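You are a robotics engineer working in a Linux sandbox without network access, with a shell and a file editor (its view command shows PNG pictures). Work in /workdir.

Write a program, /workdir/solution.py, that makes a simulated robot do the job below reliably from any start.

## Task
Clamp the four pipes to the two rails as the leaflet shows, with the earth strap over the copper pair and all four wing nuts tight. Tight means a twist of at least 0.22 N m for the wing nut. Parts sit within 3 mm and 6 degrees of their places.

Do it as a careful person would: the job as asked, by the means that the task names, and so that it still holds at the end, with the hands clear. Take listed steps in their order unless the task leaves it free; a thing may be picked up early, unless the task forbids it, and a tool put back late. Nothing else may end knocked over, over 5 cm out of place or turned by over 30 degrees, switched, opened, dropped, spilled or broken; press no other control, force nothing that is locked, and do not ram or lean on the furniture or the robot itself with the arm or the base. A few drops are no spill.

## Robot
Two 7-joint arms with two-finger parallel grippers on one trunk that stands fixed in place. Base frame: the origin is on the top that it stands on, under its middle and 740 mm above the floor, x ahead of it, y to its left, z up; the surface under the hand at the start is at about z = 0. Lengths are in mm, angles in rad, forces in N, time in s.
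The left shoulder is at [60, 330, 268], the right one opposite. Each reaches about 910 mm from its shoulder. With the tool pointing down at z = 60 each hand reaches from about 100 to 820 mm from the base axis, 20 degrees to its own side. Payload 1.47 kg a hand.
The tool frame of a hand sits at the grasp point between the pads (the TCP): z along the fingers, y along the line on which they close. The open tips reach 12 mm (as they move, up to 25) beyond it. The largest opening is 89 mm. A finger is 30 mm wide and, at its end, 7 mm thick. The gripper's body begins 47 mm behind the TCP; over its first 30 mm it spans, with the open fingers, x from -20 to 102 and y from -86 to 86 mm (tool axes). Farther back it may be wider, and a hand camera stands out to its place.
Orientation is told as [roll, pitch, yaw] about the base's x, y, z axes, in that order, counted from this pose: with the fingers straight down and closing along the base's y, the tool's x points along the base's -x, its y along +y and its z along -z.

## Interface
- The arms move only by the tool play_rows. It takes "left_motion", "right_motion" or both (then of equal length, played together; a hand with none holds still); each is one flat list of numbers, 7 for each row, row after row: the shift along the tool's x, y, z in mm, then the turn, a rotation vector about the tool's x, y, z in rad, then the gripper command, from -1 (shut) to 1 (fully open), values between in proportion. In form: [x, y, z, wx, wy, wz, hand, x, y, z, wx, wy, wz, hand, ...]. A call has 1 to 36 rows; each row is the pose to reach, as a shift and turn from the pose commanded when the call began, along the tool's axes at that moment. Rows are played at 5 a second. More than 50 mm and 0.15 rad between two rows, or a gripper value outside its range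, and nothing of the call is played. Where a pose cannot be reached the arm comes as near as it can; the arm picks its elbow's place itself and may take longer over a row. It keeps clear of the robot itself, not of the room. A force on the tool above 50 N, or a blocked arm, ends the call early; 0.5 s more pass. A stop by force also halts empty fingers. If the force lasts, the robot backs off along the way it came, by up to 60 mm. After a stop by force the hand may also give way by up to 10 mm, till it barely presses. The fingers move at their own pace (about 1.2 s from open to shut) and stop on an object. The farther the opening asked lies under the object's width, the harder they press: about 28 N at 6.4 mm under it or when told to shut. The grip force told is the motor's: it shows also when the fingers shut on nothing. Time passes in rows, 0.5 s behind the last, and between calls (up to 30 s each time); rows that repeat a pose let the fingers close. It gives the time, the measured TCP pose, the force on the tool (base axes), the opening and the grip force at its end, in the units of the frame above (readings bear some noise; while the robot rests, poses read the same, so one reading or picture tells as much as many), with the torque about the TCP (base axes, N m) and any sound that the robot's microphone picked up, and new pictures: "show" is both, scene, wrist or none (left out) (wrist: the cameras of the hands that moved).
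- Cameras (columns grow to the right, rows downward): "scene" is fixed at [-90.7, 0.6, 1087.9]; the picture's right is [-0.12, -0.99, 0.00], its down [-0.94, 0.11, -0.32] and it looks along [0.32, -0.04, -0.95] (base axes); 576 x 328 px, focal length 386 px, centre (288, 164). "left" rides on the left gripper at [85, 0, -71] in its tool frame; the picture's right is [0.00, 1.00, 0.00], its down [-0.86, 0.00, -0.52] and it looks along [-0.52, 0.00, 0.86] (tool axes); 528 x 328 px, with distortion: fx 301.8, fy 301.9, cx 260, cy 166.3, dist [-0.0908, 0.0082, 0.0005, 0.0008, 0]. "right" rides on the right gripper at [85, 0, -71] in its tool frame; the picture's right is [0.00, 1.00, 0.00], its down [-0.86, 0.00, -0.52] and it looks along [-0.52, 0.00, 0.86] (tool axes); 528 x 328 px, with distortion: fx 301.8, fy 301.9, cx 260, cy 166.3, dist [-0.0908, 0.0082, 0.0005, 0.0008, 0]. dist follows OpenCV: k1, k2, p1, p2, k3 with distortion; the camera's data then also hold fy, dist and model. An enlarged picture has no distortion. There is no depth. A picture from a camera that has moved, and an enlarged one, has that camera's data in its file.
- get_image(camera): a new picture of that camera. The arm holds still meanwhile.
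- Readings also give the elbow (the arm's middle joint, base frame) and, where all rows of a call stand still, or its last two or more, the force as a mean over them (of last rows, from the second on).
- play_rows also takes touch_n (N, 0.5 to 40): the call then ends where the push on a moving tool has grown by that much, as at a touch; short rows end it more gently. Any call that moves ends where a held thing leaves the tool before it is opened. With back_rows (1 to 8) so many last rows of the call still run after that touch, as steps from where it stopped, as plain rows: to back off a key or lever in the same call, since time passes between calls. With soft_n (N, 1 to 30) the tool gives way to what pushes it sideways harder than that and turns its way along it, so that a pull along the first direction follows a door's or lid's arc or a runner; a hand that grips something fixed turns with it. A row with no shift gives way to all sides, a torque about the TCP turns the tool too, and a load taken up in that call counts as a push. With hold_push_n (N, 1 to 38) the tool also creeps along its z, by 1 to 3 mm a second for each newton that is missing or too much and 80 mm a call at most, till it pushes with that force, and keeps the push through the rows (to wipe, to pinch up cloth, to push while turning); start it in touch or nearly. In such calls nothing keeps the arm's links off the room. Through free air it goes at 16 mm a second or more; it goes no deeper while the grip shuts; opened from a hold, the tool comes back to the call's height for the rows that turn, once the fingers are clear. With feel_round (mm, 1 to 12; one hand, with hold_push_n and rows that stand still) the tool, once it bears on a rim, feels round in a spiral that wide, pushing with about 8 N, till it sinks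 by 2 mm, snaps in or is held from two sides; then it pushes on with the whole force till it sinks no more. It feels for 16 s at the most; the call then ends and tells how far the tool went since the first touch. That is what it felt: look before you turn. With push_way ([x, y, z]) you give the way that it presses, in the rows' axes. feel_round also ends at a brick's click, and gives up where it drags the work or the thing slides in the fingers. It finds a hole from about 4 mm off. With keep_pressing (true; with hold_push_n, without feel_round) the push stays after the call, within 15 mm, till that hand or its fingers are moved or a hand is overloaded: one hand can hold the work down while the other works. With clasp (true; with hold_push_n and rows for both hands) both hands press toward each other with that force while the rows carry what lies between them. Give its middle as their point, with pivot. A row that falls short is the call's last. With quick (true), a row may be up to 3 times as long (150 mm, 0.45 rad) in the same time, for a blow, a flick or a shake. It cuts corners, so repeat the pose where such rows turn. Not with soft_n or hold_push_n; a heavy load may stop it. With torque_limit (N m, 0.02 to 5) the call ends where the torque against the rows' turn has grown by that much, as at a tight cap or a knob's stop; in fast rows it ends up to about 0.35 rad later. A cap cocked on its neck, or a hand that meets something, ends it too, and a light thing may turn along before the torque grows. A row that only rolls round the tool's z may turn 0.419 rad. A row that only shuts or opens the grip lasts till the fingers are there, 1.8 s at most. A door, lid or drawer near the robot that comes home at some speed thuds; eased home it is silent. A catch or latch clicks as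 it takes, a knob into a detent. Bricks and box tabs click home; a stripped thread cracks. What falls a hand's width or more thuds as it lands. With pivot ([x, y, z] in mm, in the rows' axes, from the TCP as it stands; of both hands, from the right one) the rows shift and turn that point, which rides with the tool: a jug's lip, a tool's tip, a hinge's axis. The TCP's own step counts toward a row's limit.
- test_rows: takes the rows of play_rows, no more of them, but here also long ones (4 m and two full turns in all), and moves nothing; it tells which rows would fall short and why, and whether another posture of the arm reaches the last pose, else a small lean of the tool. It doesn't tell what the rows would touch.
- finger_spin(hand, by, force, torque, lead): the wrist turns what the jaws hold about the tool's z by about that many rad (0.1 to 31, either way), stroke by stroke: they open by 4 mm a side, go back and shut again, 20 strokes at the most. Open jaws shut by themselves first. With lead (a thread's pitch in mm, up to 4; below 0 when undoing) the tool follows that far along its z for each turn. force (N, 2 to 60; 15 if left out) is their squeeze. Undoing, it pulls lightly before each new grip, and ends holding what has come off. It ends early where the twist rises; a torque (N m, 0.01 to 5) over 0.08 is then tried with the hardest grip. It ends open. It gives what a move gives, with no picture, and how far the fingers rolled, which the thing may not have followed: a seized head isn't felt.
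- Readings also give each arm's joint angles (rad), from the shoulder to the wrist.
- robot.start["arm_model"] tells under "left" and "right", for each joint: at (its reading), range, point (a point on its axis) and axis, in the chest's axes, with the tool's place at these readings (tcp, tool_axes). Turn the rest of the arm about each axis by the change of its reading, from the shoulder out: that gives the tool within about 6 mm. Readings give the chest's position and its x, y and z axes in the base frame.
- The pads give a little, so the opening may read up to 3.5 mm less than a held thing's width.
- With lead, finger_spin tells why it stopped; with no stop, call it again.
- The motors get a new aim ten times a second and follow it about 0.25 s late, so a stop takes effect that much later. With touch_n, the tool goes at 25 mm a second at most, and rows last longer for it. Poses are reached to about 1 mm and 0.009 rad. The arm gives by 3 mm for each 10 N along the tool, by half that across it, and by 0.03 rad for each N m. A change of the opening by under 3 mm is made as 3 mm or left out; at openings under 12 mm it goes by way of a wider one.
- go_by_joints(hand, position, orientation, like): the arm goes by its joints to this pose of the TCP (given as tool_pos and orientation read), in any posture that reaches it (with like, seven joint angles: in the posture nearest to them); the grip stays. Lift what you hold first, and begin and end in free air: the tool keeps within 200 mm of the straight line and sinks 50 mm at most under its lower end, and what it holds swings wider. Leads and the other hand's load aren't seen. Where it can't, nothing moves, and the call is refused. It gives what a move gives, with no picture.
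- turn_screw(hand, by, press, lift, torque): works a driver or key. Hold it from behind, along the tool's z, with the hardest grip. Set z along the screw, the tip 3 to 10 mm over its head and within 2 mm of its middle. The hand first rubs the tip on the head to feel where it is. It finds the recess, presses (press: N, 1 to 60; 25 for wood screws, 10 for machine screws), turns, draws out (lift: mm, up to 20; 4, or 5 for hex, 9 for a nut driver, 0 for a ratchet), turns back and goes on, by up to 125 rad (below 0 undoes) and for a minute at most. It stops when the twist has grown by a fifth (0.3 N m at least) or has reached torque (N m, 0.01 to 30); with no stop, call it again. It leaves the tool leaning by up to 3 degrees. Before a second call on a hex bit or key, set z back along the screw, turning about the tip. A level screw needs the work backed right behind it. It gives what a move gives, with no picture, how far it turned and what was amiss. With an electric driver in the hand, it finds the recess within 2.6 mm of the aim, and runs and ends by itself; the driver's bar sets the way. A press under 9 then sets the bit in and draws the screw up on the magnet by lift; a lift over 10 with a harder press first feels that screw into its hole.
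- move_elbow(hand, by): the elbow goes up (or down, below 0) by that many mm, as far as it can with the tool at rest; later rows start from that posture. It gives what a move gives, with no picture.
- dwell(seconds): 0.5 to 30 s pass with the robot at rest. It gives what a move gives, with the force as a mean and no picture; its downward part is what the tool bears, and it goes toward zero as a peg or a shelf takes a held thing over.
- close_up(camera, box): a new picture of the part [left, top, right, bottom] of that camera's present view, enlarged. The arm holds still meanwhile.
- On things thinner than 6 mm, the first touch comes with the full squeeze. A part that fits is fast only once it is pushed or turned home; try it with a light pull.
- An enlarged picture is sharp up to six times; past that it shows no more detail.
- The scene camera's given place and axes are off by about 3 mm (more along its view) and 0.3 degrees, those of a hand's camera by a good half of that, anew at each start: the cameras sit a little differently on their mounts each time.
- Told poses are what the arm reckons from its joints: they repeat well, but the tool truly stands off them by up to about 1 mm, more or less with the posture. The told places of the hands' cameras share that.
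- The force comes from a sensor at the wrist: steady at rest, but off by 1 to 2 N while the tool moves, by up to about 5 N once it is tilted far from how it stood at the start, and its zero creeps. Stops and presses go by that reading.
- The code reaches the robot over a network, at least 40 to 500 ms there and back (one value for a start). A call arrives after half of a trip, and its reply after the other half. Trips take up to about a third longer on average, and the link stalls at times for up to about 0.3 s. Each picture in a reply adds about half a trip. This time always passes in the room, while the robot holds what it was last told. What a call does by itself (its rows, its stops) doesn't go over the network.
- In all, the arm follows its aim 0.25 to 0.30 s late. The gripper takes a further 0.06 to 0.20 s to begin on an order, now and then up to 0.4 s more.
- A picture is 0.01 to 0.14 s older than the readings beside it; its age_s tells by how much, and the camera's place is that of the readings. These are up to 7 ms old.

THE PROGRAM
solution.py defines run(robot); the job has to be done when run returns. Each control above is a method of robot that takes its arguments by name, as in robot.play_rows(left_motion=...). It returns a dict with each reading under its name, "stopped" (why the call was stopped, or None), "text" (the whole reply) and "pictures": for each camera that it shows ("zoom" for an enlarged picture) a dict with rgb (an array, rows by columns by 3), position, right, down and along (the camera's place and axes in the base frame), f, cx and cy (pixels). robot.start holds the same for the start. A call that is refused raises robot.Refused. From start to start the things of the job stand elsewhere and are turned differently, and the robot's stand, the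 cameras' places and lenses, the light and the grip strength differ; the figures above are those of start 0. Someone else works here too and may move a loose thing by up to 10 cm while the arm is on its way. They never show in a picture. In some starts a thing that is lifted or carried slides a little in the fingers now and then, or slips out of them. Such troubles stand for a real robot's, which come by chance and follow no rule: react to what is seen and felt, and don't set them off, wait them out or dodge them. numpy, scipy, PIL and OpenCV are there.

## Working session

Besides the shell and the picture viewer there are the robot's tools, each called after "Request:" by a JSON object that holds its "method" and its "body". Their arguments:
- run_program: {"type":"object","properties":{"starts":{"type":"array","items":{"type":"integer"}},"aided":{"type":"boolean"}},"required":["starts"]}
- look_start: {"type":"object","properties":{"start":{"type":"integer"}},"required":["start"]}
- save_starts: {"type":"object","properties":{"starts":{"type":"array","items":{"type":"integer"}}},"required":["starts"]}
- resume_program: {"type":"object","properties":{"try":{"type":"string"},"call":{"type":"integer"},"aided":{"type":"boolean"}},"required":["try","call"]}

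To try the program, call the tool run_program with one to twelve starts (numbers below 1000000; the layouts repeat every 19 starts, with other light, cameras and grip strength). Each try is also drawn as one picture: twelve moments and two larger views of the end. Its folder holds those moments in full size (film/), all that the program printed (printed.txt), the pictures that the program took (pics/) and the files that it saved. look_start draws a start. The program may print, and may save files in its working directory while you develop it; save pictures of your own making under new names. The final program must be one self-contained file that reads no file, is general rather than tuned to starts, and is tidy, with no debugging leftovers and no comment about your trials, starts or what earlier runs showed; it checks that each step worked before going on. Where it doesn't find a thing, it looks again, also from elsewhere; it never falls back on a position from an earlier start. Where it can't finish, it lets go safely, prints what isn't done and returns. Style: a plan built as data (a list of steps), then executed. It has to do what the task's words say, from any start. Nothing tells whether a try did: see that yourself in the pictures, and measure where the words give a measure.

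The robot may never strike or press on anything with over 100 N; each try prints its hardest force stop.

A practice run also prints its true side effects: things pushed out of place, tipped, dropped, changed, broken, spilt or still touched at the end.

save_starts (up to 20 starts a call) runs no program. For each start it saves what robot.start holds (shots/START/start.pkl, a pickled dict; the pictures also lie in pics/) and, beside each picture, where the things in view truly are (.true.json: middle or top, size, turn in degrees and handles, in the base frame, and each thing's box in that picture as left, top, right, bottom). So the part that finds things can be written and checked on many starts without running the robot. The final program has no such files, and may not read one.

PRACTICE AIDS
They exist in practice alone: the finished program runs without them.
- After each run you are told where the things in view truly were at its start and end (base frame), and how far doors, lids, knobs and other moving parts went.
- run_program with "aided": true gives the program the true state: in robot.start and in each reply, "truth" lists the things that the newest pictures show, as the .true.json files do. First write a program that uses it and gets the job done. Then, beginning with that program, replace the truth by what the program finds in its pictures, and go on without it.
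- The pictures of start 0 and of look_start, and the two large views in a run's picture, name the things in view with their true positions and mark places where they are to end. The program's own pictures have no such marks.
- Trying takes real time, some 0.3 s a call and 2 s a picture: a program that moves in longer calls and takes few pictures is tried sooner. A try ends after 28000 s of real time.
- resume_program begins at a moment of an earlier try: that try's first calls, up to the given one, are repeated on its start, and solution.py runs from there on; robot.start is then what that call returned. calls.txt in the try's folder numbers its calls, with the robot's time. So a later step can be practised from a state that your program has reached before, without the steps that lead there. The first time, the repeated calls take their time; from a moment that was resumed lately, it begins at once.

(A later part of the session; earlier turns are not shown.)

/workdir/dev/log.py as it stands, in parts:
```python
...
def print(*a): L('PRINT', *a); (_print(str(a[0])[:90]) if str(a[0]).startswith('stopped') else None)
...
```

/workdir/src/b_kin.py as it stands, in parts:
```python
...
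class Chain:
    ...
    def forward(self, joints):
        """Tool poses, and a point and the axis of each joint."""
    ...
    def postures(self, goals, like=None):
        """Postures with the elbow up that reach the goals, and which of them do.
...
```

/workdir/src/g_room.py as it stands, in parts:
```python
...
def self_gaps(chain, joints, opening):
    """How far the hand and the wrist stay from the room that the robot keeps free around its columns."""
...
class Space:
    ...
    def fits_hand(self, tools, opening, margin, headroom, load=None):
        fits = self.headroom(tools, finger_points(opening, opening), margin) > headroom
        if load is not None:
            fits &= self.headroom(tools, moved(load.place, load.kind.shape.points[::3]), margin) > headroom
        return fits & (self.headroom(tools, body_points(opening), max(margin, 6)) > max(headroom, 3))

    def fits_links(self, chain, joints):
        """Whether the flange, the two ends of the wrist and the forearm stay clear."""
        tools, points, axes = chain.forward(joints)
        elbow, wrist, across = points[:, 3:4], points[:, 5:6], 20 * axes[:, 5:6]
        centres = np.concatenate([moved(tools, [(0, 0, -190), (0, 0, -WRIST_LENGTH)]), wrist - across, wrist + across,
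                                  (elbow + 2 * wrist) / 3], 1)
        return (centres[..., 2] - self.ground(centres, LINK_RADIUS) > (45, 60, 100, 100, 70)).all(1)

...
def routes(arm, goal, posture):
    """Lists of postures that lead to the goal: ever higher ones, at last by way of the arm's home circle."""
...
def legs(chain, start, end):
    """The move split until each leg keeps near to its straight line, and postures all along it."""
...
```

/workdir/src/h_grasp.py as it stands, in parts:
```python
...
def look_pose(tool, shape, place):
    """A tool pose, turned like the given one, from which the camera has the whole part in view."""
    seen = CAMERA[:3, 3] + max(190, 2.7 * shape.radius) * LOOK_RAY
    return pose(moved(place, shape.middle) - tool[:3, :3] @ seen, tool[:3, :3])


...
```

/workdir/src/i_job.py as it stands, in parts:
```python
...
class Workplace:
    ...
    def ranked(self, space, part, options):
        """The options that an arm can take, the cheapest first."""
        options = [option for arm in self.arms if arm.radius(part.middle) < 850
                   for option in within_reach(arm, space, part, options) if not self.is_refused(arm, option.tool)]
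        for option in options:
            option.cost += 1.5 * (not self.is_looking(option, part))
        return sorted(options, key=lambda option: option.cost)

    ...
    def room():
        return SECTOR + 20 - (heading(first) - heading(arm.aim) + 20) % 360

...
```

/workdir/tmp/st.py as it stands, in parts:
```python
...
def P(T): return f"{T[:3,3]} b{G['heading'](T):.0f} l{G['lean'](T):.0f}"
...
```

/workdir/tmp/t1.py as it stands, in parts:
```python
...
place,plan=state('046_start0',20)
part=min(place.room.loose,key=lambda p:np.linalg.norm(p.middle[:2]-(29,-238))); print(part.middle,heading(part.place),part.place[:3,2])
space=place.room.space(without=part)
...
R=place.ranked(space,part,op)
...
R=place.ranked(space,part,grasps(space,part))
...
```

```bash
cd /workdir && sed -n 330,610p src/i_job.py; cat src/j_plan.py; cat dev/log.py; cat tmp/mk.sh
```

```text
                               picture.tool[:3, :3])
            return inverse(picture.tool) @ place, borne
        held, borne = refit(np.eye(4))
        if borne < 0.75:
            pads = shift(z=tip_length(load.grip.width) - 5)
            rival, better = max((refit(shift(x, 0, z) @ pads @ turn('y', tilt) @ inverse(pads))
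                                 for x, z, tilt in SLIDES), key=lambda result: result[1])
            if better > borne + 0.1:
                held, borne = rival, better
        if borne > 0.45:
            load.place = held
        return borne

    @staticmethod
    def let_go(arm, spare):
        """Open the fingers and draw the hand off; gives the part as it was left."""
        load, arm.load = arm.load, None
        part = Sighting(load.kind, arm.tool @ load.place, 0.9)
        arm.set_grip(min(FULL_OPENING, arm.opening + spare))
        arm.go(raised(arm.aim, 50), 25)
        return part

    def set_down(self, arm, user):
        """Put the load on a free spot of the table, for the user arm to take it from there."""
        load = arm.load
        ways = [tool for _, tool in ways_down(load, arm.aim @ load.place)]
        ways.append(set_down_pose(load, downward((0, 0, 0), 0) @ pose(axes=load.place[:3, :3])))
        for tool in (tool for way in ways for tool in set_down_poses(arm, self.room.space(), way, user)[:4]):
            if not (self.move(arm, raised(tool, 45), tool) and arm.can(arm.line(tool))):
                continue
            arm.go(raised(tool, 35))
            arm.go(raised(tool, -8), 3, touch_n=3)
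            if arm.tool[2, 3] < tool[2, 3] + 8:
                part = self.let_go(arm, 16)
                part.place = settled(part.kind, part.place)
                self.room.loose.append(part)
                return
            arm.go(raised(tool, 60))
        raise Trouble(f'there is no room to put the {arm.load.kind.name} down')

    def withdraw(self, arm):
        """Put down what the hand still holds, and take it clear of the work."""
        with suppress(Trouble):
            if arm.load:
                self.lift_clear(arm)
                self.set_down(arm, arm)
        with suppress(Trouble):
            if arm.load:
                arm.go(raised(arm.aim, -arm.aim[2, 3]), 5, touch_n=3)
                self.let_go(arm, 16)
            self.park(arm)


# ---------------------------------------------------------------------------------------------
# Mounting
# ---------------------------------------------------------------------------------------------

THREAD_PITCH, THREAD_START, TIGHT = 1.25, 5, 0.36


def rolled(tool, angle, step, sinking=0.0):
    """Poses that turn the tool clockwise in steps of so many degrees, and go down by so much for each turn."""
    angles = np.linspace(0, angle, int(np.ceil(abs(angle) / step)) + 1)[1:]
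    return [tool @ shift(z=sinking * a / 360) @ turn('z', a) for a in angles]


def hemmed_in(place, part):
    """Whether a loose part lies so near the plate that the pipes, once they are on, leave no room for the fingers."""
    corners = moved(inverse(place.room.fixtures[-1][1]) @ part.place, part.kind.shape.corners)
    gap = np.linalg.norm(np.maximum(0, np.abs(corners[:, :2]) - 100), axis=1).min()
    lying_nut = part.kind is NUT and part.place[2, 2] < 0.5
    return part.kind not in PIPES and part.quality > SURE and gap < (55 if lying_nut else 25)


def make_room(place, step):
    """Move the parts that the pipes would hem in to free spots."""
    for _ in range(12):
        options = [(place.best_grasp(step, part), part) for part in place.room.loose if hemmed_in(place, part)]
        options = [(grasp.cost, part) for grasp, part in options if grasp]
        if not options:
            return
        arm = place.take(step, min(options, key=lambda option: option[0])[1]).arm
        if arm.load:
            place.set_down(arm, place.user_of(step))


def come_over(place, arm, step, tool, height):
    """Bring the hand to this height over a pose from which it can do the step; tells whether it got there."""
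    if arm.could(tool) and place.move(arm, raised(tool, height), tool):
        turning = rolled(tool, SECTOR, 20) if step.kind is NUT else []
        if arm.can(arm.line(tool) + turning):
            return True
    place.refused.append((arm, tool))
    return False


def hover(place, arm, step, height):
    """Bring the load to this height over its seat; gives the seat, turned as the load is."""
    for _, tool in place.seat_poses(arm, step, arm.load, headroom=-2.5)[:8]:
        if come_over(place, arm, step, tool, height):
            return tool @ arm.load.place
    place.refused += [(arm, place.plates[arm] @ step.seat @ turn('z', yaw) @ inverse(arm.load.place)) for yaw in step.yaws]
    raise Trouble(f"the {arm.side} hand doesn't get to the seat")


def sight_studs(place, arm, step, seat):
    """The seat, moved to where the camera sees the studs from both sides of the load."""
    tips, tool = moved(place.plates[arm], step.studs), seat @ inverse(arm.load.place)
    above = raised(tool, step.entry + 25)
    shifts = []
    for tip, side in zip(tips[[0, -1]], (1, -1)):
        eye = (above @ CAMERA)[:3, 3]
        ray = tool[:3, :3] @ (-0.17, 0.22 * side, 1)
        view = shift(*(tip - ray * (tip[2] - eye[2]) / ray[2] - eye)) @ above
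        if place.room.space().fits_hand(view, arm.load.grip.width, 6, 6, arm.load) and arm.can(arm.line(view)):
            arm.go(view)
            found, shown = find_stud_end(arm.photo_of(tip[None], 12), tip)
            if shown > 0.45:
                shifts.append(found - tip)
    return shift(*np.mean(shifts, 0)) @ seat if shifts else seat


def over_seat(arm, seat):
    return arm.carried[2, 3] - seat[2, 3]


def lower(arm, seat, height, to=-3, step=4):
    """Come over the seat at this height, and go on down until the load touches something."""
    tool = seat @ inverse(arm.load.place)
    arm.play(arm.line(raised(tool, height + 14)) + [raised(tool, height + h) for h in (7, 2, 0, 0)])
    arm.go(raised(tool, to), step, touch_n=4)


def check_hold(place, arm, seat):
    """Make sure that the load still lies in the fingers as it did."""
    place.measure_load(arm)
    error = between(seat, arm.carried)
    if np.linalg.norm(error[:2]) > 2.5 or np.degrees(np.linalg.norm(error[3:])) > 3:
        raise Trouble(f'the {arm.load.kind.name} has shifted in the fingers')


def slip_on(place, arm, step):
    """Slip a saddle, a top or the strap over its studs."""
    seat = sight_studs(place, arm, step, hover(place, arm, step, step.entry + 40))
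    place.measure_load(arm)
    lower(arm, seat, step.entry + 4)
    if over_seat(arm, seat) > 1.5:
        arm.go(raised(arm.aim, -over_seat(arm, seat) - 3), 3, touch_n=6)
    for push in (6, 12):
        if over_seat(arm, seat) > 1.5:
            check_hold(place, arm, seat)
        if over_seat(arm, seat) > 1.5:
            arm.press([arm.aim] * 3, push, feel_round=4)
    if over_seat(arm, seat) > 2.5:
        raise Trouble(f'the {step.kind.name} stays {over_seat(arm, seat):.0f} mm over its seat')
    confirm(place, arm, step, seat)


def lay_in(place, arm, step):
    """Lay a pipe in the grooves of its saddles."""
    seat = hover(place, arm, step, 75)
    lower(arm, seat, 38, to=-4)
    for push in (6, 9):
        if over_seat(arm, seat) > 1.5:
            arm.go(raised(arm.aim, -over_seat(arm, seat) - 3), 4, touch_n=push)
    if over_seat(arm, seat) > 15:
        raise Trouble(f'the {step.kind.name} stays {over_seat(arm, seat):.0f} mm over its seat')
    confirm(place, arm, step, seat)


def confirm(place, arm, step, seat):
    """Let go, and see whether the part sits."""
    shape, part = step.kind.shape, place.let_go(arm, RELEASE)
    place.room.loose.append(part)
    look = look_pose(arm.aim, shape, seat)
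    if arm.can(arm.line(look)):
        arm.go(look)
    picture = arm.photo_of(moved(seat, shape.corners), 8)
    others = picture.shown(place.room.things(without=part))
    starts, slack = [seat, part.place], (2, 2, 1, 0.5, 0.5, 2)
    if step.kind in PIPES:
        starts, slack = [seat @ shift(x) for x in (0, -5, 5, -10, 10)], (3, 0.3, 0.05, 0.01, 0.01, 0.3)
    part.place, borne = max((fit([picture], shape, start, slack, 3, seat[:3, :3], others) for start in starts),
                            key=lambda result: result[1])
    error = between(seat, part.place)
    if borne < 0.45 or np.linalg.norm(error[:3]) > 2.7 or np.degrees(np.linalg.norm(error[4:])) > 4.5:
        raise Trouble(f"the {step.kind.name} doesn't sit right")
    place.room.loose.remove(part)
    place.room.mounted.append(part)


def start_nut(place, arm, step):
    """Set a wing nut on its stud, and turn it until the thread holds it against a pull."""
    seat = sight_studs(place, arm, step, hover(place, arm, step, step.entry + 40))
    place.measure_load(arm)
    lower(arm, seat, step.entry + 4, to=step.entry - THREAD_START - 3, step=1.5)
    if over_seat(arm, seat) > step.entry - THREAD_START + 1.5:
        check_hold(place, arm, seat)
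        arm.press([arm.aim] * 3, 5, feel_round=3)
    axis = shift(*arm.carried[:2, 3])
    arm.press([axis @ turn('z', -angle) @ inverse(axis) @ arm.aim for angle in range(8, 121, 8)], 4)
    height = over_seat(arm, seat)
    if height > step.entry - 2 or not (arm.go(raised(arm.aim, 6), 0.7, touch_n=6) or over_seat(arm, seat) < height + 3):
        raise Trouble("the wing nut doesn't catch the thread")
    place.room.mounted.append(place.let_go(arm, 20))


def find_nut(place, arm, nut, seat):
    """Measure how far a nut on its stud is turned and how high it stands."""
    picture = arm.photo_of(moved(seat, NUT.shape.corners), 14)
    others = picture.shown(place.room.things(without=nut))
    starts = search(picture, NUT.shape, [raised(seat @ turn('z', yaw), height) for yaw in range(0, 180, 6)
                                         for height in np.arange(0, 9.1, 1.5)], 0, 3)
    found, borne = max((fit([picture], NUT.shape, start, (0.05, 1, 2, 0.1, 0.1, 5), 2.5, seat[:3, :3], others)
                        for start in starts), key=lambda result: result[1])
    if borne < 0.55:
        raise Trouble("the wing nut doesn't show on its stud")
    nut.place = found


def grip_wings(arm, path):
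    """Follow the path with open fingers, and shut them on the wings."""
    if arm.play(path + path[-1:] * 2, [SPIN_OPENING] * (len(path) + 1) + [0]) or not 2 < arm.opening < 6.5:
        raise Trouble("the fingers don't get hold of the wings")


def turn_down(arm, first, height, idle):
    """Turn a nut that stands so far over its seat until it is tight, by strokes that begin near the pose first."""
    def room():
        return SECTOR + 20 - (heading(first) - heading(arm.aim) + 20) % 360

    for _ in range(24):
        angle = room()
        path = rolled(arm.aim, angle, 20 if height > 2.5 else 8, THREAD_PITCH * (arm.aim[2, 3] > first[2, 3] + 0.6))
        if arm.play(path + path[-1:] * 2, torque_limit=0.15):
            for _ in range(int(room() / 2.5) + 1):
                arm.play(rolled(arm.aim, 2.5, 2.5) * 2)
                if arm.torque[2] - idle > TIGHT:
                    return
        height -= THREAD_PITCH * angle / 360
        centred = shift(*np.clip(arm.force[:2] / 13, -1, 1)) @ arm.aim
        grip_wings(arm, [centred, *rolled(centred, -180, 23)])
    raise Trouble("the wing nut doesn't get tight")


def tighten(place, step):
    """Turn a wing nut down its stud until it is tight."""
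    seat = place.room.fixtures[-1][1] @ step.seat
    nut = min((part for part in place.room.mounted if part.kind is NUT), key=lambda part: distance(part.place, seat))
    grasp = Load(NUT, inverse(downward((0, 0, step.entry + 2.5 + tip_length(4)), 0)), WING_FLATS)
    place.room.mounted.remove(nut)
    options = [(cost + 2 * (distance(arm.aim, tool) > 150), arm, tool)
               for arm in place.arms for cost, tool in place.seat_poses(arm, step, grasp)]
    place.room.mounted.append(nut)
    for _, arm, first in sorted(options, key=lambda option: option[0]):
        if come_over(place, arm, step, first, 35):
            break
    else:
        raise Trouble('no hand gets at the wing nut')
    place.refused.append((arm, first))
    seat = first @ grasp.place
    arm.set_grip(SPIN_OPENING + 10)
    find_nut(place, arm, nut, seat)
    height, idle = nut.place[2, 3] - seat[2, 3], arm.torque[2]
    tool = shift(*(nut.place - seat)[:2, 3], max(0, height - 2)) @ first
    try:
        if arm.go(tool, 5, touch_n=4):
            raise Trouble('the fingers met something on the way to the wings')
        grip_wings(arm, [tool, *rolled(tool, (heading(seat) - heading(nut.place) + 10) % 180 - 10, 23)])
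        turn_down(arm, first, height, idle)
    finally:
        arm.set_grip(SPIN_OPENING + 10)
        arm.go(raised(arm.aim, 35), 25)
    find_nut(place, arm, nut, pose(seat[:3, 3], arm.aim[:3, :3]) @ LEVEL)
    if nut.place[2, 3] > seat[2, 3] + 3:
        raise Trouble('the wing nut binds before it is down')
# ---------------------------------------------------------------------------------------------
# The plan
# ---------------------------------------------------------------------------------------------

ATTEMPTS = 20


@dataclass
class Step:
    """A part to mount, with its seat and the tips of its studs in the plate's axes."""
    name: str
    kind: Kind
    work: callable
    seat: np.ndarray
    studs: tuple = ()
    yaws: tuple = (0, 180)
    lean: float = 22
    fetch: bool = True

    @property
    def entry(self):
        """How far over its seat the part meets the studs."""
        return self.studs[0][2] - self.seat[2, 3]

    def accepts(self, load):
        """Whether a part that is held this way can be mounted."""
        upright = lean(self.seat @ inverse(load.place)) < self.lean
        return load.kind is self.kind and upright and (load.kind is not NUT or load.grip is WING_FLATS)


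def make_plan():
    """The steps in the leaflet's order."""
    saddles, pipes, tops, straps, nuts = [], [], [], [], []
    for saddle, top, (y, tip), offset, pair in ((SMALL_SADDLE, SMALL_TOP, SMALL_STUD, 21, (HOT_PIPE, COLD_PIPE)),
                                                (LARGE_SADDLE, LARGE_TOP, LARGE_STUD, 26, (WASTE_PIPE, WASTE_PIPE))):
        axis = RAIL_TOP - KEY_DEPTH + saddle.shape.high[2] + 0.7
        face = axis + 0.7 + top.shape.high[2]
        studs = [(x, y, tip) for x in RAILS]
        for pipe, side, where in zip(pair, (1, -1), ('left', 'right')):
            pipes.append(Step(f'{pipe.name} in the {where} grooves', pipe, lay_in, shift(0, y + side * offset, axis)))
        if saddle is SMALL_SADDLE:
            straps.append(Step('earth strap over the copper pair', STRAP, slip_on, shift(0, y, face), studs))
            face += STRAP_THICKNESS
        for x, stud, rail in zip(RAILS, studs, ('near', 'far')):
            across = shift(x, y) @ turn('z', 90)
            saddles.append(Step(f'{saddle.name} on the {rail} rail', saddle, slip_on,
                                raised(across, RAIL_TOP - KEY_DEPTH), [stud]))
            tops.append(Step(f'{top.name} on the {rail} rail', top, slip_on, raised(across, axis + 0.7), [stud]))
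            nuts.append(Step(f'wing nut on the {rail} {top.name}', NUT, start_nut, shift(x, y, face), [stud],
                             yaws=range(0, 360, 15), lean=4))
            nuts.append(replace(nuts[-1], name=f'{nuts[-1].name} tight', work=tighten, fetch=False))
    room = Step('room beside the plate', None, make_room, shift(), fetch=False)
    return [*saddles, room, *pipes, *tops, *straps, *nuts]


def carry_out(place, step):
    """Do one step; after trouble look again and try anew."""
    place.refused, place.detours, missing, mountings = [], Counter(), None, 0
    for _ in range(ATTEMPTS):
        try:
            if missing:
                lost, missing = missing, None
                place.losses.append((lost.kind, lost.near))
                place.search(lost.kind, lost.near)
            arm = next((arm for arm in place.arms if arm.load), None)
            if arm:
                place.lift_clear(arm)
            elif not step.fetch:
                return step.work(place, step)
            else:
                grasp = place.take(step, place.choose(step))
                arm, mountings = grasp.arm, 3 * grasp.direct
            if mountings:
                mountings -= 1
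                return step.work(place, arm, step)
            if arm.load:
                place.set_down(arm, place.user_of(step))
                place.detours['relay'] += 1
        except Trouble as trouble:
            print(f'{step.name}: {trouble}')
            missing = trouble if isinstance(trouble, Missing) else None
    if step.kind:
        raise Trouble(f'gave up after {ATTEMPTS} attempts')


def run(robot):
    plan = make_plan()
    place = Workplace(robot, [step.kind for step in plan if step.fetch])
    try:
        place.survey()
        while plan:
            carry_out(place, plan[0])
            print('done:', plan.pop(0).name)
    except Trouble as trouble:
        print(f'stopped: {trouble}')
        print('not done:', '; '.join(step.name for step in plan))
    for arm in place.arms:
        place.withdraw(arm)


# ---- development instrumentation ----
import pickle, time as _time
np.set_printoptions(precision=1, suppress=True, linewidth=220)
_S = dict(clock=0, n=0, truth=[], last=None)
_print = print
_LOG = open('log.txt', 'w', buffering=1)
def L(*a): _print(f"[{_S['clock']:.0f}|{_S['n']}]", *a, file=_LOG)
def print(*a): L('PRINT', *a); (_print(str(a[0])[:90]) if str(a[0]).startswith('stopped') else None)
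def P(T): return f"{T[:3,3]} b{heading(T):.0f} l{lean(T):.0f}"
def six(v): return np.r_[v[:3], np.degrees(v[3:])]
class Spy:
    def __init__(s, r): s.r = r; s.start = r.start; s.Refused = r.Refused
    def __getattr__(s, n):
        def f(**k):
            _S['n'] += 1
            try: d = getattr(s.r, n)(**k)
            except s.Refused as e:
                (L('   REFUSED', n, str(e)[:150]) if 'found no way' not in str(e) else None); raise
            _S['clock'] = d.get('clock', _S['clock']); _S['last'] = d
            if d.get('truth'):
                t = d['truth']; _S['truth'] = t.get('things', t) if isinstance(t, dict) else t
            ex = [l for l in d['text'].split('\n') if l and not l.startswith(('left_', 'right_', 'clock', 'chest'))]
            if n == 'test_rows':
                if 'every row is' not in d['text']: L('   test', ' '.join(ex)[:300])
            elif n not in ('close_up', 'get_image'):
                side = k.get('hand') or ('left' if 'left_motion' in k else 'right')
                o = {a: b for a, b in k.items() if a in ('touch_n', 'hold_push_n', 'torque_limit', 'feel_round')}
                ex = [e.replace('the force on the tool changed by as much as was asked','touch').replace('stopped in row','st').split('; the ')[0][:100] for e in ex if 'joints allow' not in e and 'stops so far' not in e and 'arm so far' not in e]
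                if any('leant' in e or 'blocked' in e for e in ex): L('PRINT LEANT:', ex[0], d[side+'_joint angles'])
                if o or ex or VERBOSE: L('   ', n[:4], side[0], o or '', np.array(d[side+'_tool_pos']), 'F', np.array(d[side+'_ft_force']), 'Tz', d[side+'_torque'][2], 'w', d[side+'_opening'], 'q7', d[side+'_joint angles'][6], ex or '')
            return d
        return f
VERBOSE = False
_pics = []
def _wrap(owner, name, before=None, after=None):
    g = owner[name] if isinstance(owner, dict) else getattr(owner, name)
    static = not isinstance(owner, dict) and isinstance(owner.__dict__[name], staticmethod)
    def f(*a, **k):
        b = before(*a, **k) if before else None
        r = g(*a, **k)
        if after: after(r, b, *a, **k)
        return r
    if isinstance(owner, dict): owner[name] = f
    else: setattr(owner, name, staticmethod(f) if static else f)
def _true(kind, p):
    c = [t for t in _S['truth'] if t['name'].split()[0] == kind.name.split()[0] and t['name'].split()[-1] == kind.name.split()[-1]]
    if not c: return ''
    t = min(c, key=lambda t: np.linalg.norm(p-t['centre'])); return f"true {p-t['centre']} y{t['yaw']} t{t['tilt']}"
def _shot(r, b, arm, *a, **k):
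    _S['pic'] = r; _pics.append(dict(n=_S['n'], side=arm.side, pic=_S['last']['pictures']['zoom'], opening=arm.opening, mount=arm.mount, load=arm.load and (arm.load.kind.name, arm.load.place)))
def _draw(tag, shape, place, others=()):
    p = _S['pic']; im = p.rgb.copy()
    for u, v in p.pixels(outline(p, shape, place, others)[0]): cv2.circle(im, (int(u*8), int(v*8)), 6, (255, 0, 255), -1, cv2.LINE_AA, 3)
    _pics[-1].update(tag=tag, place=place); cv2.imwrite(f"v{_S['n']:04d}_{tag}.jpg", im[:, :, ::-1])
_wrap(Arm, 'photo', after=_shot)
_wrap(Workplace, 'calibrate', after=lambda r, b, s, arm: L('cal', arm.side, six(between(np.eye(4), arm.mount)), P(s.plates[arm]) if arm in s.plates else None))
_wrap(Workplace, 'survey', after=lambda r, b, s: L('survey', '; '.join(f"{p.kind.name} {p.middle[:2].round()} {p.quality:.2f}" for p in sorted(s.room.loose, key=lambda p: (p.kind.name, -p.quality)))))
def _ins(r, b, s, arm, part): L('inspect', part.kind.name, part.middle, 'moved', part.middle-b, f'q{part.quality:.2f} up{part.place[2,2]:.2f}', _true(part.kind, part.middle)); _draw('insp', part.kind.shape, part.place)
_wrap(Workplace, 'inspect', lambda s, arm, part: part.middle, _ins)
_wrap(Workplace, 'pick', lambda s, part, g: L('PICK', part.kind.name, g.arm.side, 'w', g.grip.width, P(g.tool), f'cost {g.cost:.1f}', 'direct' if g.direct else 'relay'))
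_wrap(Workplace, 'push', lambda s, part, g: L('PUSH', part.kind.name, g.arm.side, part.middle, P(g.tool), 'by', g.push, f'cost {g.cost:.1f}'))
_wrap(globals(), 'slip_out', after=lambda r, b, arm, space: r and L('  SLIPPED OUT to', P(arm.aim)))
def _ml(r, b, arm): L('  load', six(between(b, arm.load.place)), f'borne {r:.2f} w{arm.opening}', _true(arm.load.kind, moved(arm.tool@arm.load.place, arm.load.kind.shape.middle))); _draw('load', arm.load.kind.shape, _S['pic'].tool@arm.load.place)
_wrap(Workplace, 'measure_load', lambda arm: arm.load.place, _ml)
_wrap(Workplace, 'search', lambda s, kind, near: L('SEARCH', kind.name, near), lambda r, b, s, kind, near: L('found', '; '.join(f'{p.middle[:2].round()} q{p.quality:.2f} u{p.place[2,2]:.1f}' for p in s.room.loose if p.kind is kind and p.quality > 0.5)))
_wrap(Workplace, 'set_down', after=lambda r, b, s, arm, *a: L('SET DOWN', s.room.loose[-1].middle))
_wrap(Workplace, 'send', after=lambda r, b, s, arm, goal, *a: r or L('  NO WAY', arm.side, P(goal), 'from', P(arm.aim), arm.joints.tolist()))
def _fit(r, b, pictures, shape, place, *a, **k):
    _S['fit'] = r
STUD_END = Shape([mark(circle(3.15, 0, 0, 0)), block((0, 1), span(1), (-30, -29), OTHER, False)], 1)
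def _st(r, b, picture, tip): L('  stud', r[0]-tip, f'{r[1]:.2f}'); _draw('stud', STUD_END, shift(*r[0]))
_wrap(globals(), 'find_stud_end', after=_st)
_wrap(globals(), 'fit', after=_fit)
def _cf(r, b, place, arm, step, seat):
    p = place.room.mounted[-1]; L('  confirm', six(between(seat, p.place)), f"{_S['fit'][1]:.2f}", _true(p.kind, moved(seat, p.kind.shape.middle))); _draw('conf', p.kind.shape, p.place)
_wrap(globals(), 'confirm', lambda place, arm, step, seat: L(f'  seated {over_seat(arm, seat):.1f}', arm.force), _cf)
_wrap(globals(), 'lower', after=lambda r, b, arm, seat, h, **k: L('  lowered', f'over {over_seat(arm, seat):.1f} (from {h:.1f})', (arm.carried-seat)[:2,3]))
def _fn(r, b, place, arm, nut, seat): L('  nut', six(between(seat, nut.place)), f"{_S['fit'][1]:.2f}", _true(NUT, nut.middle)); _draw('nut', NUT.shape, nut.place)
_wrap(globals(), 'find_nut', after=_fn)
import io, base64, zlib
def _named():
    d = {k: v for k, v in globals().items() if isinstance(v, (Kind, Shape))}
    d.update({k+'.shape': v.shape for k, v in d.items() if isinstance(v, Kind)})
    d.update({f'{k.name}.g{i}': g for k, gs in GRIPS.items() for i, g in enumerate(gs)})
    return d
def _save(r, b, place, step):
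    names = {id(v): k for k, v in _named().items()}
    class Pk(pickle.Pickler):
        def persistent_id(s, o): return 'robot' if isinstance(o, Spy) else (o.__name__ if isinstance(o, type) and o.__name__ in globals() and globals()[o.__name__] is o and not o.__module__.startswith(('scipy', 'numpy')) else names.get(id(o)))
    place.done = getattr(place, 'done', len(place.room.mounted) - 1) + 1
    place.room.key = place.room.last_space = None
    f = io.BytesIO(); Pk(f).dump((place, _S['n']))
    open(f'state{place.done:02d}_{_S["n"]}.bin', 'wb').write(base64.b64encode(zlib.compress(f.getvalue())))
_wrap(globals(), 'carry_out', after=_save)
_wrap(Workplace, 'survey', after=lambda r, b, s: _save(r, b, s, None))
def _resume(text, extra=0, count=99):
    global Workplace, make_plan
    mp, W = make_plan, Workplace
    def load(robot, kinds):
        names = {**globals(), **_named(), 'robot': robot, 'Workplace': W}
        class Un(pickle.Unpickler):
            def persistent_load(s, k): return names[k]
        place, _S['n'] = Un(io.BytesIO(zlib.decompress(base64.b64decode(text)))).load()
        W.survey = lambda s: None
        for a in place.arms: a.chain.clockwise = np.sign(a.chain.axes[6] @ a.chain.tool[:3, 2])
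        place.arms[1].other, place.arms[0].other = place.arms
        for k in ('mishaps', 'losses', 'phantoms'): setattr(place, k, getattr(place, k, []))
        place.done += extra
        place.kinds = kinds; del _S['plan'][:place.done]; del _S['plan'][count:]
        globals()['Workplace'] = W
        return place
    def plan(): _S['plan'] = mp(); return _S['plan']
    Workplace, make_plan = load, plan
_run = run
def run(robot):
    try: _run(Spy(robot))
    finally:
        L('END cpu', _time.process_time()); _print('end', _S['clock'], _S['n'])
        if KEEP: pickle.dump(_pics, open('pics.pkl', 'wb'))
KEEP = True
#!/bin/bash
cd /workdir; for f in src/[a-z]_*.py; do python3 -c "import sys;print(open('$f').read().rstrip()+'\n\n')"; done | python3 -c "import sys;print(sys.stdin.read().rstrip())" > solution.py
for f in "$@"; do cat dev/$f.py >> solution.py; done
python3 -c "compile(open('solution.py').read(),'s','exec')"; wc -l solution.py
```

```bash
cd /workdir && cat tmp/st.py tmp/t1.py tmp/rep.py tmp/lg.sh tmp/res.sh; ls runs/046_start0 | grep state; grep -n "NO WAY\|PUSH\|PRINT\|PICK" runs/046_start0/log.txt | tail -40 | cut -c1-230
```

```text
"""offline: load a saved state.  place,plan=state('033_start13',3)"""
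import glob,pickle,io,zlib,base64,sys
import __main__ as M
src=''.join(open(f).read()+'\n\n' for f in sorted(glob.glob('/workdir/src/[a-z]_*.py')))
exec(compile(src,'sol','exec'),M.__dict__)
G=M.__dict__
G['np'].set_printoptions(precision=1,suppress=True,linewidth=200)
def named():
    d = {k: v for k, v in G.items() if isinstance(v, (G['Kind'], G['Shape']))}
    d.update({k+'.shape': v.shape for k, v in d.items() if isinstance(v, G['Kind'])})
    d.update({f'{k.name}.g{i}': g for k, gs in G['GRIPS'].items() for i, g in enumerate(gs)})
    return d
def state(run,n):
    names={**G,**named(),'robot':None}
    class Un(pickle.Unpickler):
        def persistent_load(s,k): return names[k]
    f=glob.glob(f'/workdir/runs/{run}/state{n:02d}_*.bin')[0]
    pl=Un(io.BytesIO(zlib.decompress(base64.b64decode(open(f).read())))).load()[0]; pl.arms[1].other,pl.arms[0].other=pl.arms
    return pl,G["make_plan"]()
def P(T): return f"{T[:3,3]} b{G['heading'](T):.0f} l{G['lean'](T):.0f}"
def pics(run): return pickle.load(open(f'/workdir/runs/{run}/pics.pkl','rb'))
def layout(s):
    class Fake: start=pickle.load(open(f'/workdir/shots/{s}/start.pkl','rb'))
    d=pickle.load(open(f'/workdir/tmp/lay/{s}.pkl','rb')); plan=G['make_plan']()
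    place=G['Workplace'](Fake,[st.kind for st in plan if st.fetch]); kinds={k.name:k for k in place.kinds}
    for a in place.arms:
        a.aim=a.tool=a.parking; a.joints=a.chain.postures(a.aim)[0][0]
        if a.side in d['plates']: place.plates[a]=d['plates'][a.side]
    place.room.fixtures+=list(zip((G['RACK'],G['LEAFLET'],G['PLATE']),d['fix'])); place.room.clutter=d['clutter']
    place.room.loose=[G['Sighting'](kinds[k],p,q) for k,p,q in d['loose']]
    return place,plan
__all__=[k for k in {**G,**globals()} if not k.startswith('_')]
globals().update({k:v for k,v in G.items() if k not in globals()})
from st import *
place,plan=state('046_start0',20)
part=min(place.room.loose,key=lambda p:np.linalg.norm(p.middle[:2]-(29,-238))); print(part.middle,heading(part.place),part.place[:3,2])
space=place.room.space(without=part)
op=pushes(space,place.arms,part); print(len(op))
R=place.ranked(space,part,op)
for g in R[:25]: print(g.arm.side,g.grip.width,P(g.tool),'z',g.tool[:3,2].round(2).tolist(),g.push,f'{g.cost:.1f}',turned_over(g.posture))
R=place.ranked(space,part,grasps(space,part))
for g in R[:8]: print(g.arm.side,g.grip.width,P(g.tool),f'{g.cost:.1f}',turned_over(g.posture))
import sys,glob,re,collections
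for d in sorted(glob.glob(f'/workdir/runs/{sys.argv[1]}_*')):
    try: t=open(d+'/log.txt').read().split('\n')
    except: print(d,'no log');continue
    done=sum('PRINT done' in l for l in t)
    print('==',d.split('/')[-1],'done',done,t[-2][:40],'picks',sum('PICK' in l for l in t),'noway',sum('NO WAY' in l for l in t),'search',sum('SEARCH' in l for l in t),'feel',sum('feel_round' in l for l in t))
    c=collections.OrderedDict()
    for l in t:
        if 'PRINT' in l and 'PRINT done' not in l and 'PRINT not done' not in l:
            k,m=l.split(' PRINT ',1); c.setdefault(m[:120],[]).append(k)
    for m,k in c.items(): print('  ',k[0],m,f'x{len(k)}' if len(k)>1 else '')
#!/bin/bash
# lg.sh RUN from to [width]
awk -F'[|\\]]' -v a=$2 -v b=$3 '$2>=a && $2<=b' /workdir/runs/$1/log.txt | sed 's/     play//; s/ hand would fall short//; s/(1 is at the shoulder)//; s/another posture of the arm reaches the last pose/ALT/; s/no clear posture reaches the last pose from here/NOALT/; s/ (\(right\|left\) hand)//' | cut -c1-${4:-170}
#!/bin/bash
# tmp/res.sh RUN NN [extra [count]]: append resume from state NN of that run; prints the call number
f=$(ls /workdir/runs/$1/state$2_*.bin); echo "_resume('$(cat $f)', ${3:-0}, ${4:-99})" >> /workdir/solution.py; echo call $(basename $f .bin | cut -d_ -f2)
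state00_56.bin
state01_88.bin
state02_121.bin
state03_152.bin
state04_186.bin
state05_298.bin
state06_318.bin
state07_337.bin
state08_357.bin
state09_378.bin
state10_412.bin
state11_448.bin
state12_480.bin
state13_508.bin
state14_535.bin
state15_564.bin
state16_605.bin
state17_659.bin
state18_721.bin
state19_788.bin
state20_835.bin
172:[695|508] PRINT done: large top on the far rail
174:[702|513] PICK earth strap right w 22 [181.5 232.2  31.8] b-71 l10 cost 3.2 direct
184:[723|535] PRINT done: earth strap over the copper pair
186:[740|544] PICK wing nut left w 4 [516.8 490.   36.3] b89 l0 cost 2.6 direct
196:[763|564] PRINT done: wing nut on the near small top
215:[896|605] PRINT done: wing nut on the near small top tight
217:[911|615] PICK wing nut left w 39 [569.5 331.9  24.7] b20 l0 cost 6.8 relay
223:[945|636] PICK wing nut left w 4 [515.1 361.2  36.3] b-29 l0 cost 2.7 direct
233:[977|659] PRINT done: wing nut on the far small top
250:[1124|721] PRINT done: wing nut on the far small top tight
252:[1138|729] PUSH wing nut left [82.8 -9.   6.7] [ 63.1 -36.2  28.9] b-41 l15 by [49.3 56.5  0. ] cost 15.0
259:[1178|748] PICK wing nut left w 39 [112.3  12.9  24.7] b-129 l0 cost 6.7 relay
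265:[1208|767] PICK wing nut left w 4 [479.9 297.4  36.5] b-2 l0 cost 2.5 direct
275:[1235|788] PRINT done: wing nut on the near large top
294:[1383|835] PRINT done: wing nut on the near large top tight
296:[1397|842]   NO WAY right [ -10.8 -203.5   93.7] b106 l33 from [ 150.1 -890.   370. ] b-81 l0 [-1.388, 0.365, -0.037, 1.161, 0.016, 1.618, -0.01]
298:[1400|844]   NO WAY right [ -32.7 -208.8   81.6] b157 l45 from [ 150.1 -890.   370. ] b-81 l0 [-1.386, 0.365, -0.037, 1.161, 0.016, 1.618, -0.009]
301:[1414|852] PUSH wing nut right [  29.6 -236.4    6.2] [  -1.  -227.7   32.5] b-4 l47 by [194.5 -14.6   0. ] cost 26.7
315:[1484|889] PRINT wing nut on the far large top: no hand gets at the wing nut
326:[1553|924] PRINT wing nut on the far large top: no hand gets at the wing nut
337:[1634|961] PRINT wing nut on the far large top: no hand gets at the wing nut
348:[1714|998] PRINT wing nut on the far large top: no hand gets at the wing nut
359:[1793|1036] PRINT wing nut on the far large top: no hand gets at the wing nut
370:[1869|1073] PRINT wing nut on the far large top: no hand gets at the wing nut
381:[1948|1110] PRINT wing nut on the far large top: no hand gets at the wing nut
392:[2026|1147] PRINT wing nut on the far large top: no hand gets at the wing nut
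403:[2103|1184] PRINT wing nut on the far large top: no hand gets at the wing nut
414:[2184|1221] PRINT wing nut on the far large top: no hand gets at the wing nut
425:[2262|1258] PRINT wing nut on the far large top: no hand gets at the wing nut
436:[2341|1295] PRINT wing nut on the far large top: no hand gets at the wing nut
447:[2417|1332] PRINT wing nut on the far large top: no hand gets at the wing nut
458:[2494|1369] PRINT wing nut on the far large top: no hand gets at the wing nut
464:[2538|1386]   NO WAY left [  73.9 -202.6   93.4] b63 l33 from [150.1 890.  370. ] b81 l0 [-1.379, 0.36, -0.045, 1.166, 0.019, 1.616, -0.005]
471:[2577|1407] PRINT wing nut on the far large top: no hand gets at the wing nut
482:[2657|1444] PRINT wing nut on the far large top: no hand gets at the wing nut
493:[2737|1481] PRINT wing nut on the far large top: no hand gets at the wing nut
504:[2816|1518] PRINT wing nut on the far large top: no hand gets at the wing nut
515:[2895|1555] PRINT wing nut on the far large top: no hand gets at the wing nut
516:[2895|1555] PRINT stopped: gave up after 20 attempts
517:[2895|1555] PRINT not done: wing nut on the far large top; wing nut on the far large top tight
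```

```bash
cd /workdir/tmp && cat >> t1.py <<'EOF'
arm=place.arms[1]; arm.aim=arm.tool=arm.parking; arm.joints=arm.chain.postures(arm.aim)[0][0]
sp=place.room.space()
for g in [place.ranked(space,part,op)[0], R[0]]:
    goal=look_pose(g.tool,part.kind.shape,part.place)
    (posture,),(able,)=arm.chain.postures(goal,arm.chain.postures(g.tool)[0])
    print(P(goal),able,posture.round(2).tolist())
    arm.opening=g.grip.opening
    for route in routes(arm,goal,posture):
        pieces=[legs(arm.chain,a,b) for a,b in zip([arm.joints,*route],route)]
        J=np.concatenate([p[1] for p in pieces]); T=arm.chain.forward(J)[0]
        h=sp.fits_hand(T,round(arm.opening),4,5); l=sp.fits_links(arm.chain,J)
        print(len(route),'hand bad',(~h).sum(),[T[i,:3,3].round().tolist() for i in np.flatnonzero(~h)[[0,-1]]] if (~h).any() else '','links bad',(~l).sum(),[T[i,:3,3].round().tolist() for i in np.flatnonzero(~l)[[0,-1]]] if (~l).any() else '', 'selfgap',self_gaps(arm.chain,J,round(arm.opening)).min().round())
EOF
python3 t1.py; sed -n 295,303p ../runs/046_start0/log.txt | cut -c1-300
```

```text
[  29.8 -236.     6.8] 114.72955396041208 [ 0.9  0.4 -0.2]
206
right 0 [  -2.9 -247.6   31.1] b106 l33 z [0.41, -0.36, -0.84] [177.1  81.6   0. ] 23.8 -0.0
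right 15 [  -0.9 -226.8   32.5] b-5 l47 z [-0.25, -0.69, -0.68] [194.2 -17.9   0. ] 28.0 0.0
right 15 [  -0.9 -226.8   32.5] b175 l47 z [-0.25, -0.69, -0.68] [194.2 -17.9   0. ] 28.2 0.0
right 0 [   2.4 -216.7   29.6] b70 l45 z [-0.24, -0.66, -0.71] [182.9 -67.6   0. ] 30.3 0.0
right 15 [   0.3 -218.1   29.4] b160 l45 z [-0.24, -0.66, -0.71] [182.9 -67.6   0. ] 30.5 0.0
right 15 [   0.3 -218.1   29.4] b-20 l45 z [-0.24, -0.66, -0.71] [182.9 -67.6   0. ] 30.6 0.0
right 15 [   2.5 -219.1   32.5] b-20 l47 z [-0.42, -0.6, -0.68] [182.9 -67.6   0. ] 31.4 0.0
left 15 [   2.5 -219.1   32.5] b160 l47 z [-0.42, -0.6, -0.68] [182.9 -67.6   0. ] 31.4 -0.0
right 15 [   2.5 -219.1   32.5] b160 l47 z [-0.42, -0.6, -0.68] [182.9 -67.6   0. ] 31.5 0.0
right 0 [  65.8 -226.7   31.1] b108 l33 z [-0.14, -0.53, -0.84] [-192.2  -33.     0. ] 31.6 0.0
right 15 [   1.4 -226.1   33.4] b-5 l52 z [-0.42, -0.67, -0.61] [174.3 -16.1   0. ] 32.1 0.0
left 15 [   1.4 -226.1   33.4] b175 l52 z [-0.42, -0.67, -0.61] [174.3 -16.1   0. ] 32.1 -0.0
right 15 [   1.4 -226.1   33.4] b175 l52 z [-0.42, -0.67, -0.61] [174.3 -16.1   0. ] 32.5 0.0
left 15 [   5.  -219.1   33.4] b-20 l52 z [-0.58, -0.54, -0.61] [182.9 -67.6   0. ] 33.8 0.0
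right 15 [   5.  -219.1   33.4] b-20 l52 z [-0.58, -0.54, -0.61] [182.9 -67.6   0. ] 33.8 0.0
right 15 [   5.  -219.1   33.4] b160 l52 z [-0.58, -0.54, -0.61] [182.9 -67.6   0. ] 34.1 0.0
left 15 [   5.  -219.1   33.4] b160 l52 z [-0.58, -0.54, -0.61] [182.9 -67.6   0. ] 34.7 0.0
right 15 [  50.8 -210.3   32.5] b40 l47 z [0.59, -0.43, -0.68] [-150.  -124.6    0. ] 35.6 -0.0
right 15 [  51.6 -223.3   34.3] b-155 l41 z [0.6, -0.27, -0.75] [-177.1  -81.6    0. ] 37.0 -0.0
right 15 [  51.6 -223.3   34.3] b25 l41 z [0.6, -0.27, -0.75] [-177.1  -81.6    0. ] 37.5 -0.0
right 15 [  48.5 -211.1   33.4] b-140 l52 z [0.72, -0.32, -0.61] [-150.  -124.6    0. ] 37.8 -0.0
right 15 [  48.5 -211.1   33.4] b40 l52 z [0.72, -0.32, -0.61] [-150.  -124.6    0. ] 38.2 -0.0
right 31.7 [  18.6 -228.2   29.1] b157 l45 14.6 -0.0
[ -10.8 -203.5   93.7] b106 l33 True [2.24, -0.39, 0.0, 2.85, -0.11, 1.26, 0.37]
1 hand bad 17 [[76.0, -89.0, 143.0], [-1.0, -169.0, 107.0]] links bad 21 [[90.0, -82.0, 147.0], [-5.0, -181.0, 102.0]] selfgap 17.0
1 hand bad 17 [[76.0, -89.0, 143.0], [-1.0, -169.0, 107.0]] links bad 21 [[90.0, -82.0, 147.0], [-5.0, -181.0, 102.0]] selfgap 17.0
2 hand bad 17 [[76.0, -94.0, 169.0], [-0.0, -171.0, 133.0]] links bad 21 [[90.0, -87.0, 174.0], [-5.0, -182.0, 129.0]] selfgap 16.0
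2 hand bad 17 [[75.0, -102.0, 217.0], [1.0, -173.0, 183.0]] links bad 20 [[82.0, -98.0, 219.0], [-4.0, -183.0, 179.0]] selfgap 16.0
4 hand bad 29 [[-141.0, 92.0, 314.0], [-39.0, -163.0, 193.0]] links bad 47 [[53.0, 164.0, 326.0], [-39.0, -163.0, 193.0]] selfgap -8.0
2 hand bad 16 [[73.0, -109.0, 270.0], [4.0, -170.0, 243.0]] links bad 19 [[80.0, -106.0, 272.0], [-1.0, -180.0, 240.0]] selfgap 16.0
4 hand bad 25 [[-142.0, 97.0, 322.0], [-42.0, -159.0, 249.0]] links bad 43 [[53.0, 164.0, 326.0], [-36.0, -168.0, 245.0]] selfgap -8.0
2 hand bad 16 [[73.0, -112.0, 328.0], [5.0, -172.0, 310.0]] links bad 19 [[80.0, -109.0, 330.0], [-1.0, -181.0, 307.0]] selfgap 16.0
4 hand bad 20 [[-141.0, 91.0, 327.0], [-41.0, -160.0, 308.0]] links bad 37 [[53.0, 164.0, 326.0], [-41.0, -160.0, 308.0]] selfgap -8.0
2 hand bad 16 [[73.0, -113.0, 376.0], [5.0, -172.0, 366.0]] links bad 19 [[80.0, -110.0, 377.0], [-1.0, -181.0, 364.0]] selfgap 16.0
4 hand bad 21 [[-141.0, 92.0, 331.0], [-40.0, -161.0, 358.0]] links bad 38 [[53.0, 164.0, 326.0], [-40.0, -161.0, 358.0]] selfgap -8.0
[ -32.7 -208.8   81.6] b157 l45 True [2.48, -0.1, 0.0, 2.71, -0.18, 1.31, -0.13]
1 hand bad 23 [[446.0, -684.0, 308.0], [-23.0, -158.0, 93.0]] links bad 27 [[102.0, -48.0, 131.0], [-29.0, -175.0, 89.0]] selfgap 18.0
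1 hand bad 23 [[446.0, -684.0, 308.0], [-23.0, -158.0, 93.0]] links bad 27 [[102.0, -48.0, 131.0], [-29.0, -175.0, 89.0]] selfgap 18.0
2 hand bad 22 [[83.0, -62.0, 165.0], [-22.0, -161.0, 132.0]] links bad 28 [[106.0, -54.0, 170.0], [-28.0, -177.0, 128.0]] selfgap 14.0
2 hand bad 21 [[82.0, -71.0, 212.0], [-18.0, -158.0, 183.0]] links bad 28 [[105.0, -63.0, 216.0], [-27.0, -179.0, 178.0]] selfgap 14.0
4 hand bad 23 [[-149.0, 97.0, 313.0], [-91.0, -141.0, 196.0]] links bad 41 [[53.0, 164.0, 326.0], [-85.0, -151.0, 193.0]] selfgap -11.0
2 hand bad 22 [[89.0, -76.0, 265.0], [-16.0, -161.0, 241.0]] links bad 29 [[111.0, -69.0, 268.0], [-25.0, -181.0, 237.0]] selfgap 14.0
4 hand bad 20 [[-149.0, 93.0, 317.0], [-92.0, -138.0, 247.0]] links bad 39 [[53.0, 164.0, 326.0], [-79.0, -158.0, 242.0]] selfgap -11.0
2 hand bad 21 [[89.0, -82.0, 321.0], [-12.0, -158.0, 308.0]] links bad 28 [[110.0, -76.0, 323.0], [-22.0, -177.0, 305.0]] selfgap 14.0
4 hand bad 15 [[-149.0, 85.0, 321.0], [-95.0, -132.0, 300.0]] links bad 34 [[53.0, 164.0, 326.0], [-79.0, -156.0, 300.0]] selfgap -11.0
2 hand bad 21 [[88.0, -85.0, 367.0], [-12.0, -160.0, 363.0]] links bad 28 [[109.0, -79.0, 367.0], [-22.0, -178.0, 362.0]] selfgap 14.0
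4 hand bad 20 [[-148.0, 92.0, 326.0], [-89.0, -140.0, 343.0]] links bad 38 [[53.0, 164.0, 326.0], [-83.0, -149.0, 345.0]] selfgap -11.0
[1397|842]    test right hand would fall short: row 1 (row 1: the arm would meet the robot's body; short by 232.0 mm and 0.925 rad; another posture of the arm reaches the last pose)
[1397|842]   NO WAY right [ -10.8 -203.5   93.7] b106 l33 from [ 150.1 -890.   370. ] b-81 l0 [-1.388, 0.365, -0.037, 1.161, 0.016, 1.618, -0.01]
[1400|844]    test right hand would fall short: row 1 (row 1: the arm would meet the robot's body; short by 255.0 mm and 0.75 rad; another posture of the arm reaches the last pose)
[1400|844]   NO WAY right [ -32.7 -208.8   81.6] b157 l45 from [ 150.1 -890.   370. ] b-81 l0 [-1.386, 0.365, -0.037, 1.161, 0.016, 1.618, -0.009]
[1403|846]    test right hand would fall short: row 1 (row 1: the arm would meet the robot's body; short by 304.0 mm and 0.646 rad; another posture of the arm reaches the last pose)
[1411|850] inspect wing nut [  29.6 -236.4    6.2] moved [-0.3 -0.4 -0.5] q0.87 up-0.16 
[1414|852] PUSH wing nut right [  29.6 -236.4    6.2] [  -1.  -227.7   32.5] b-4 l47 by [194.5 -14.6   0. ] cost 26.7
[1416|853]     play r {'touch_n': 3} [  -1.  -227.    32.3] F [0.2 0.  0.3] Tz -0.06 w 15.1 q7 1.325 
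[1424|854]     play r {'touch_n': 12} [ 178.9 -241.    32.4] F [ 0.4 -0.3  0. ] Tz -0.1 w 15.1 q7 1.098 
```

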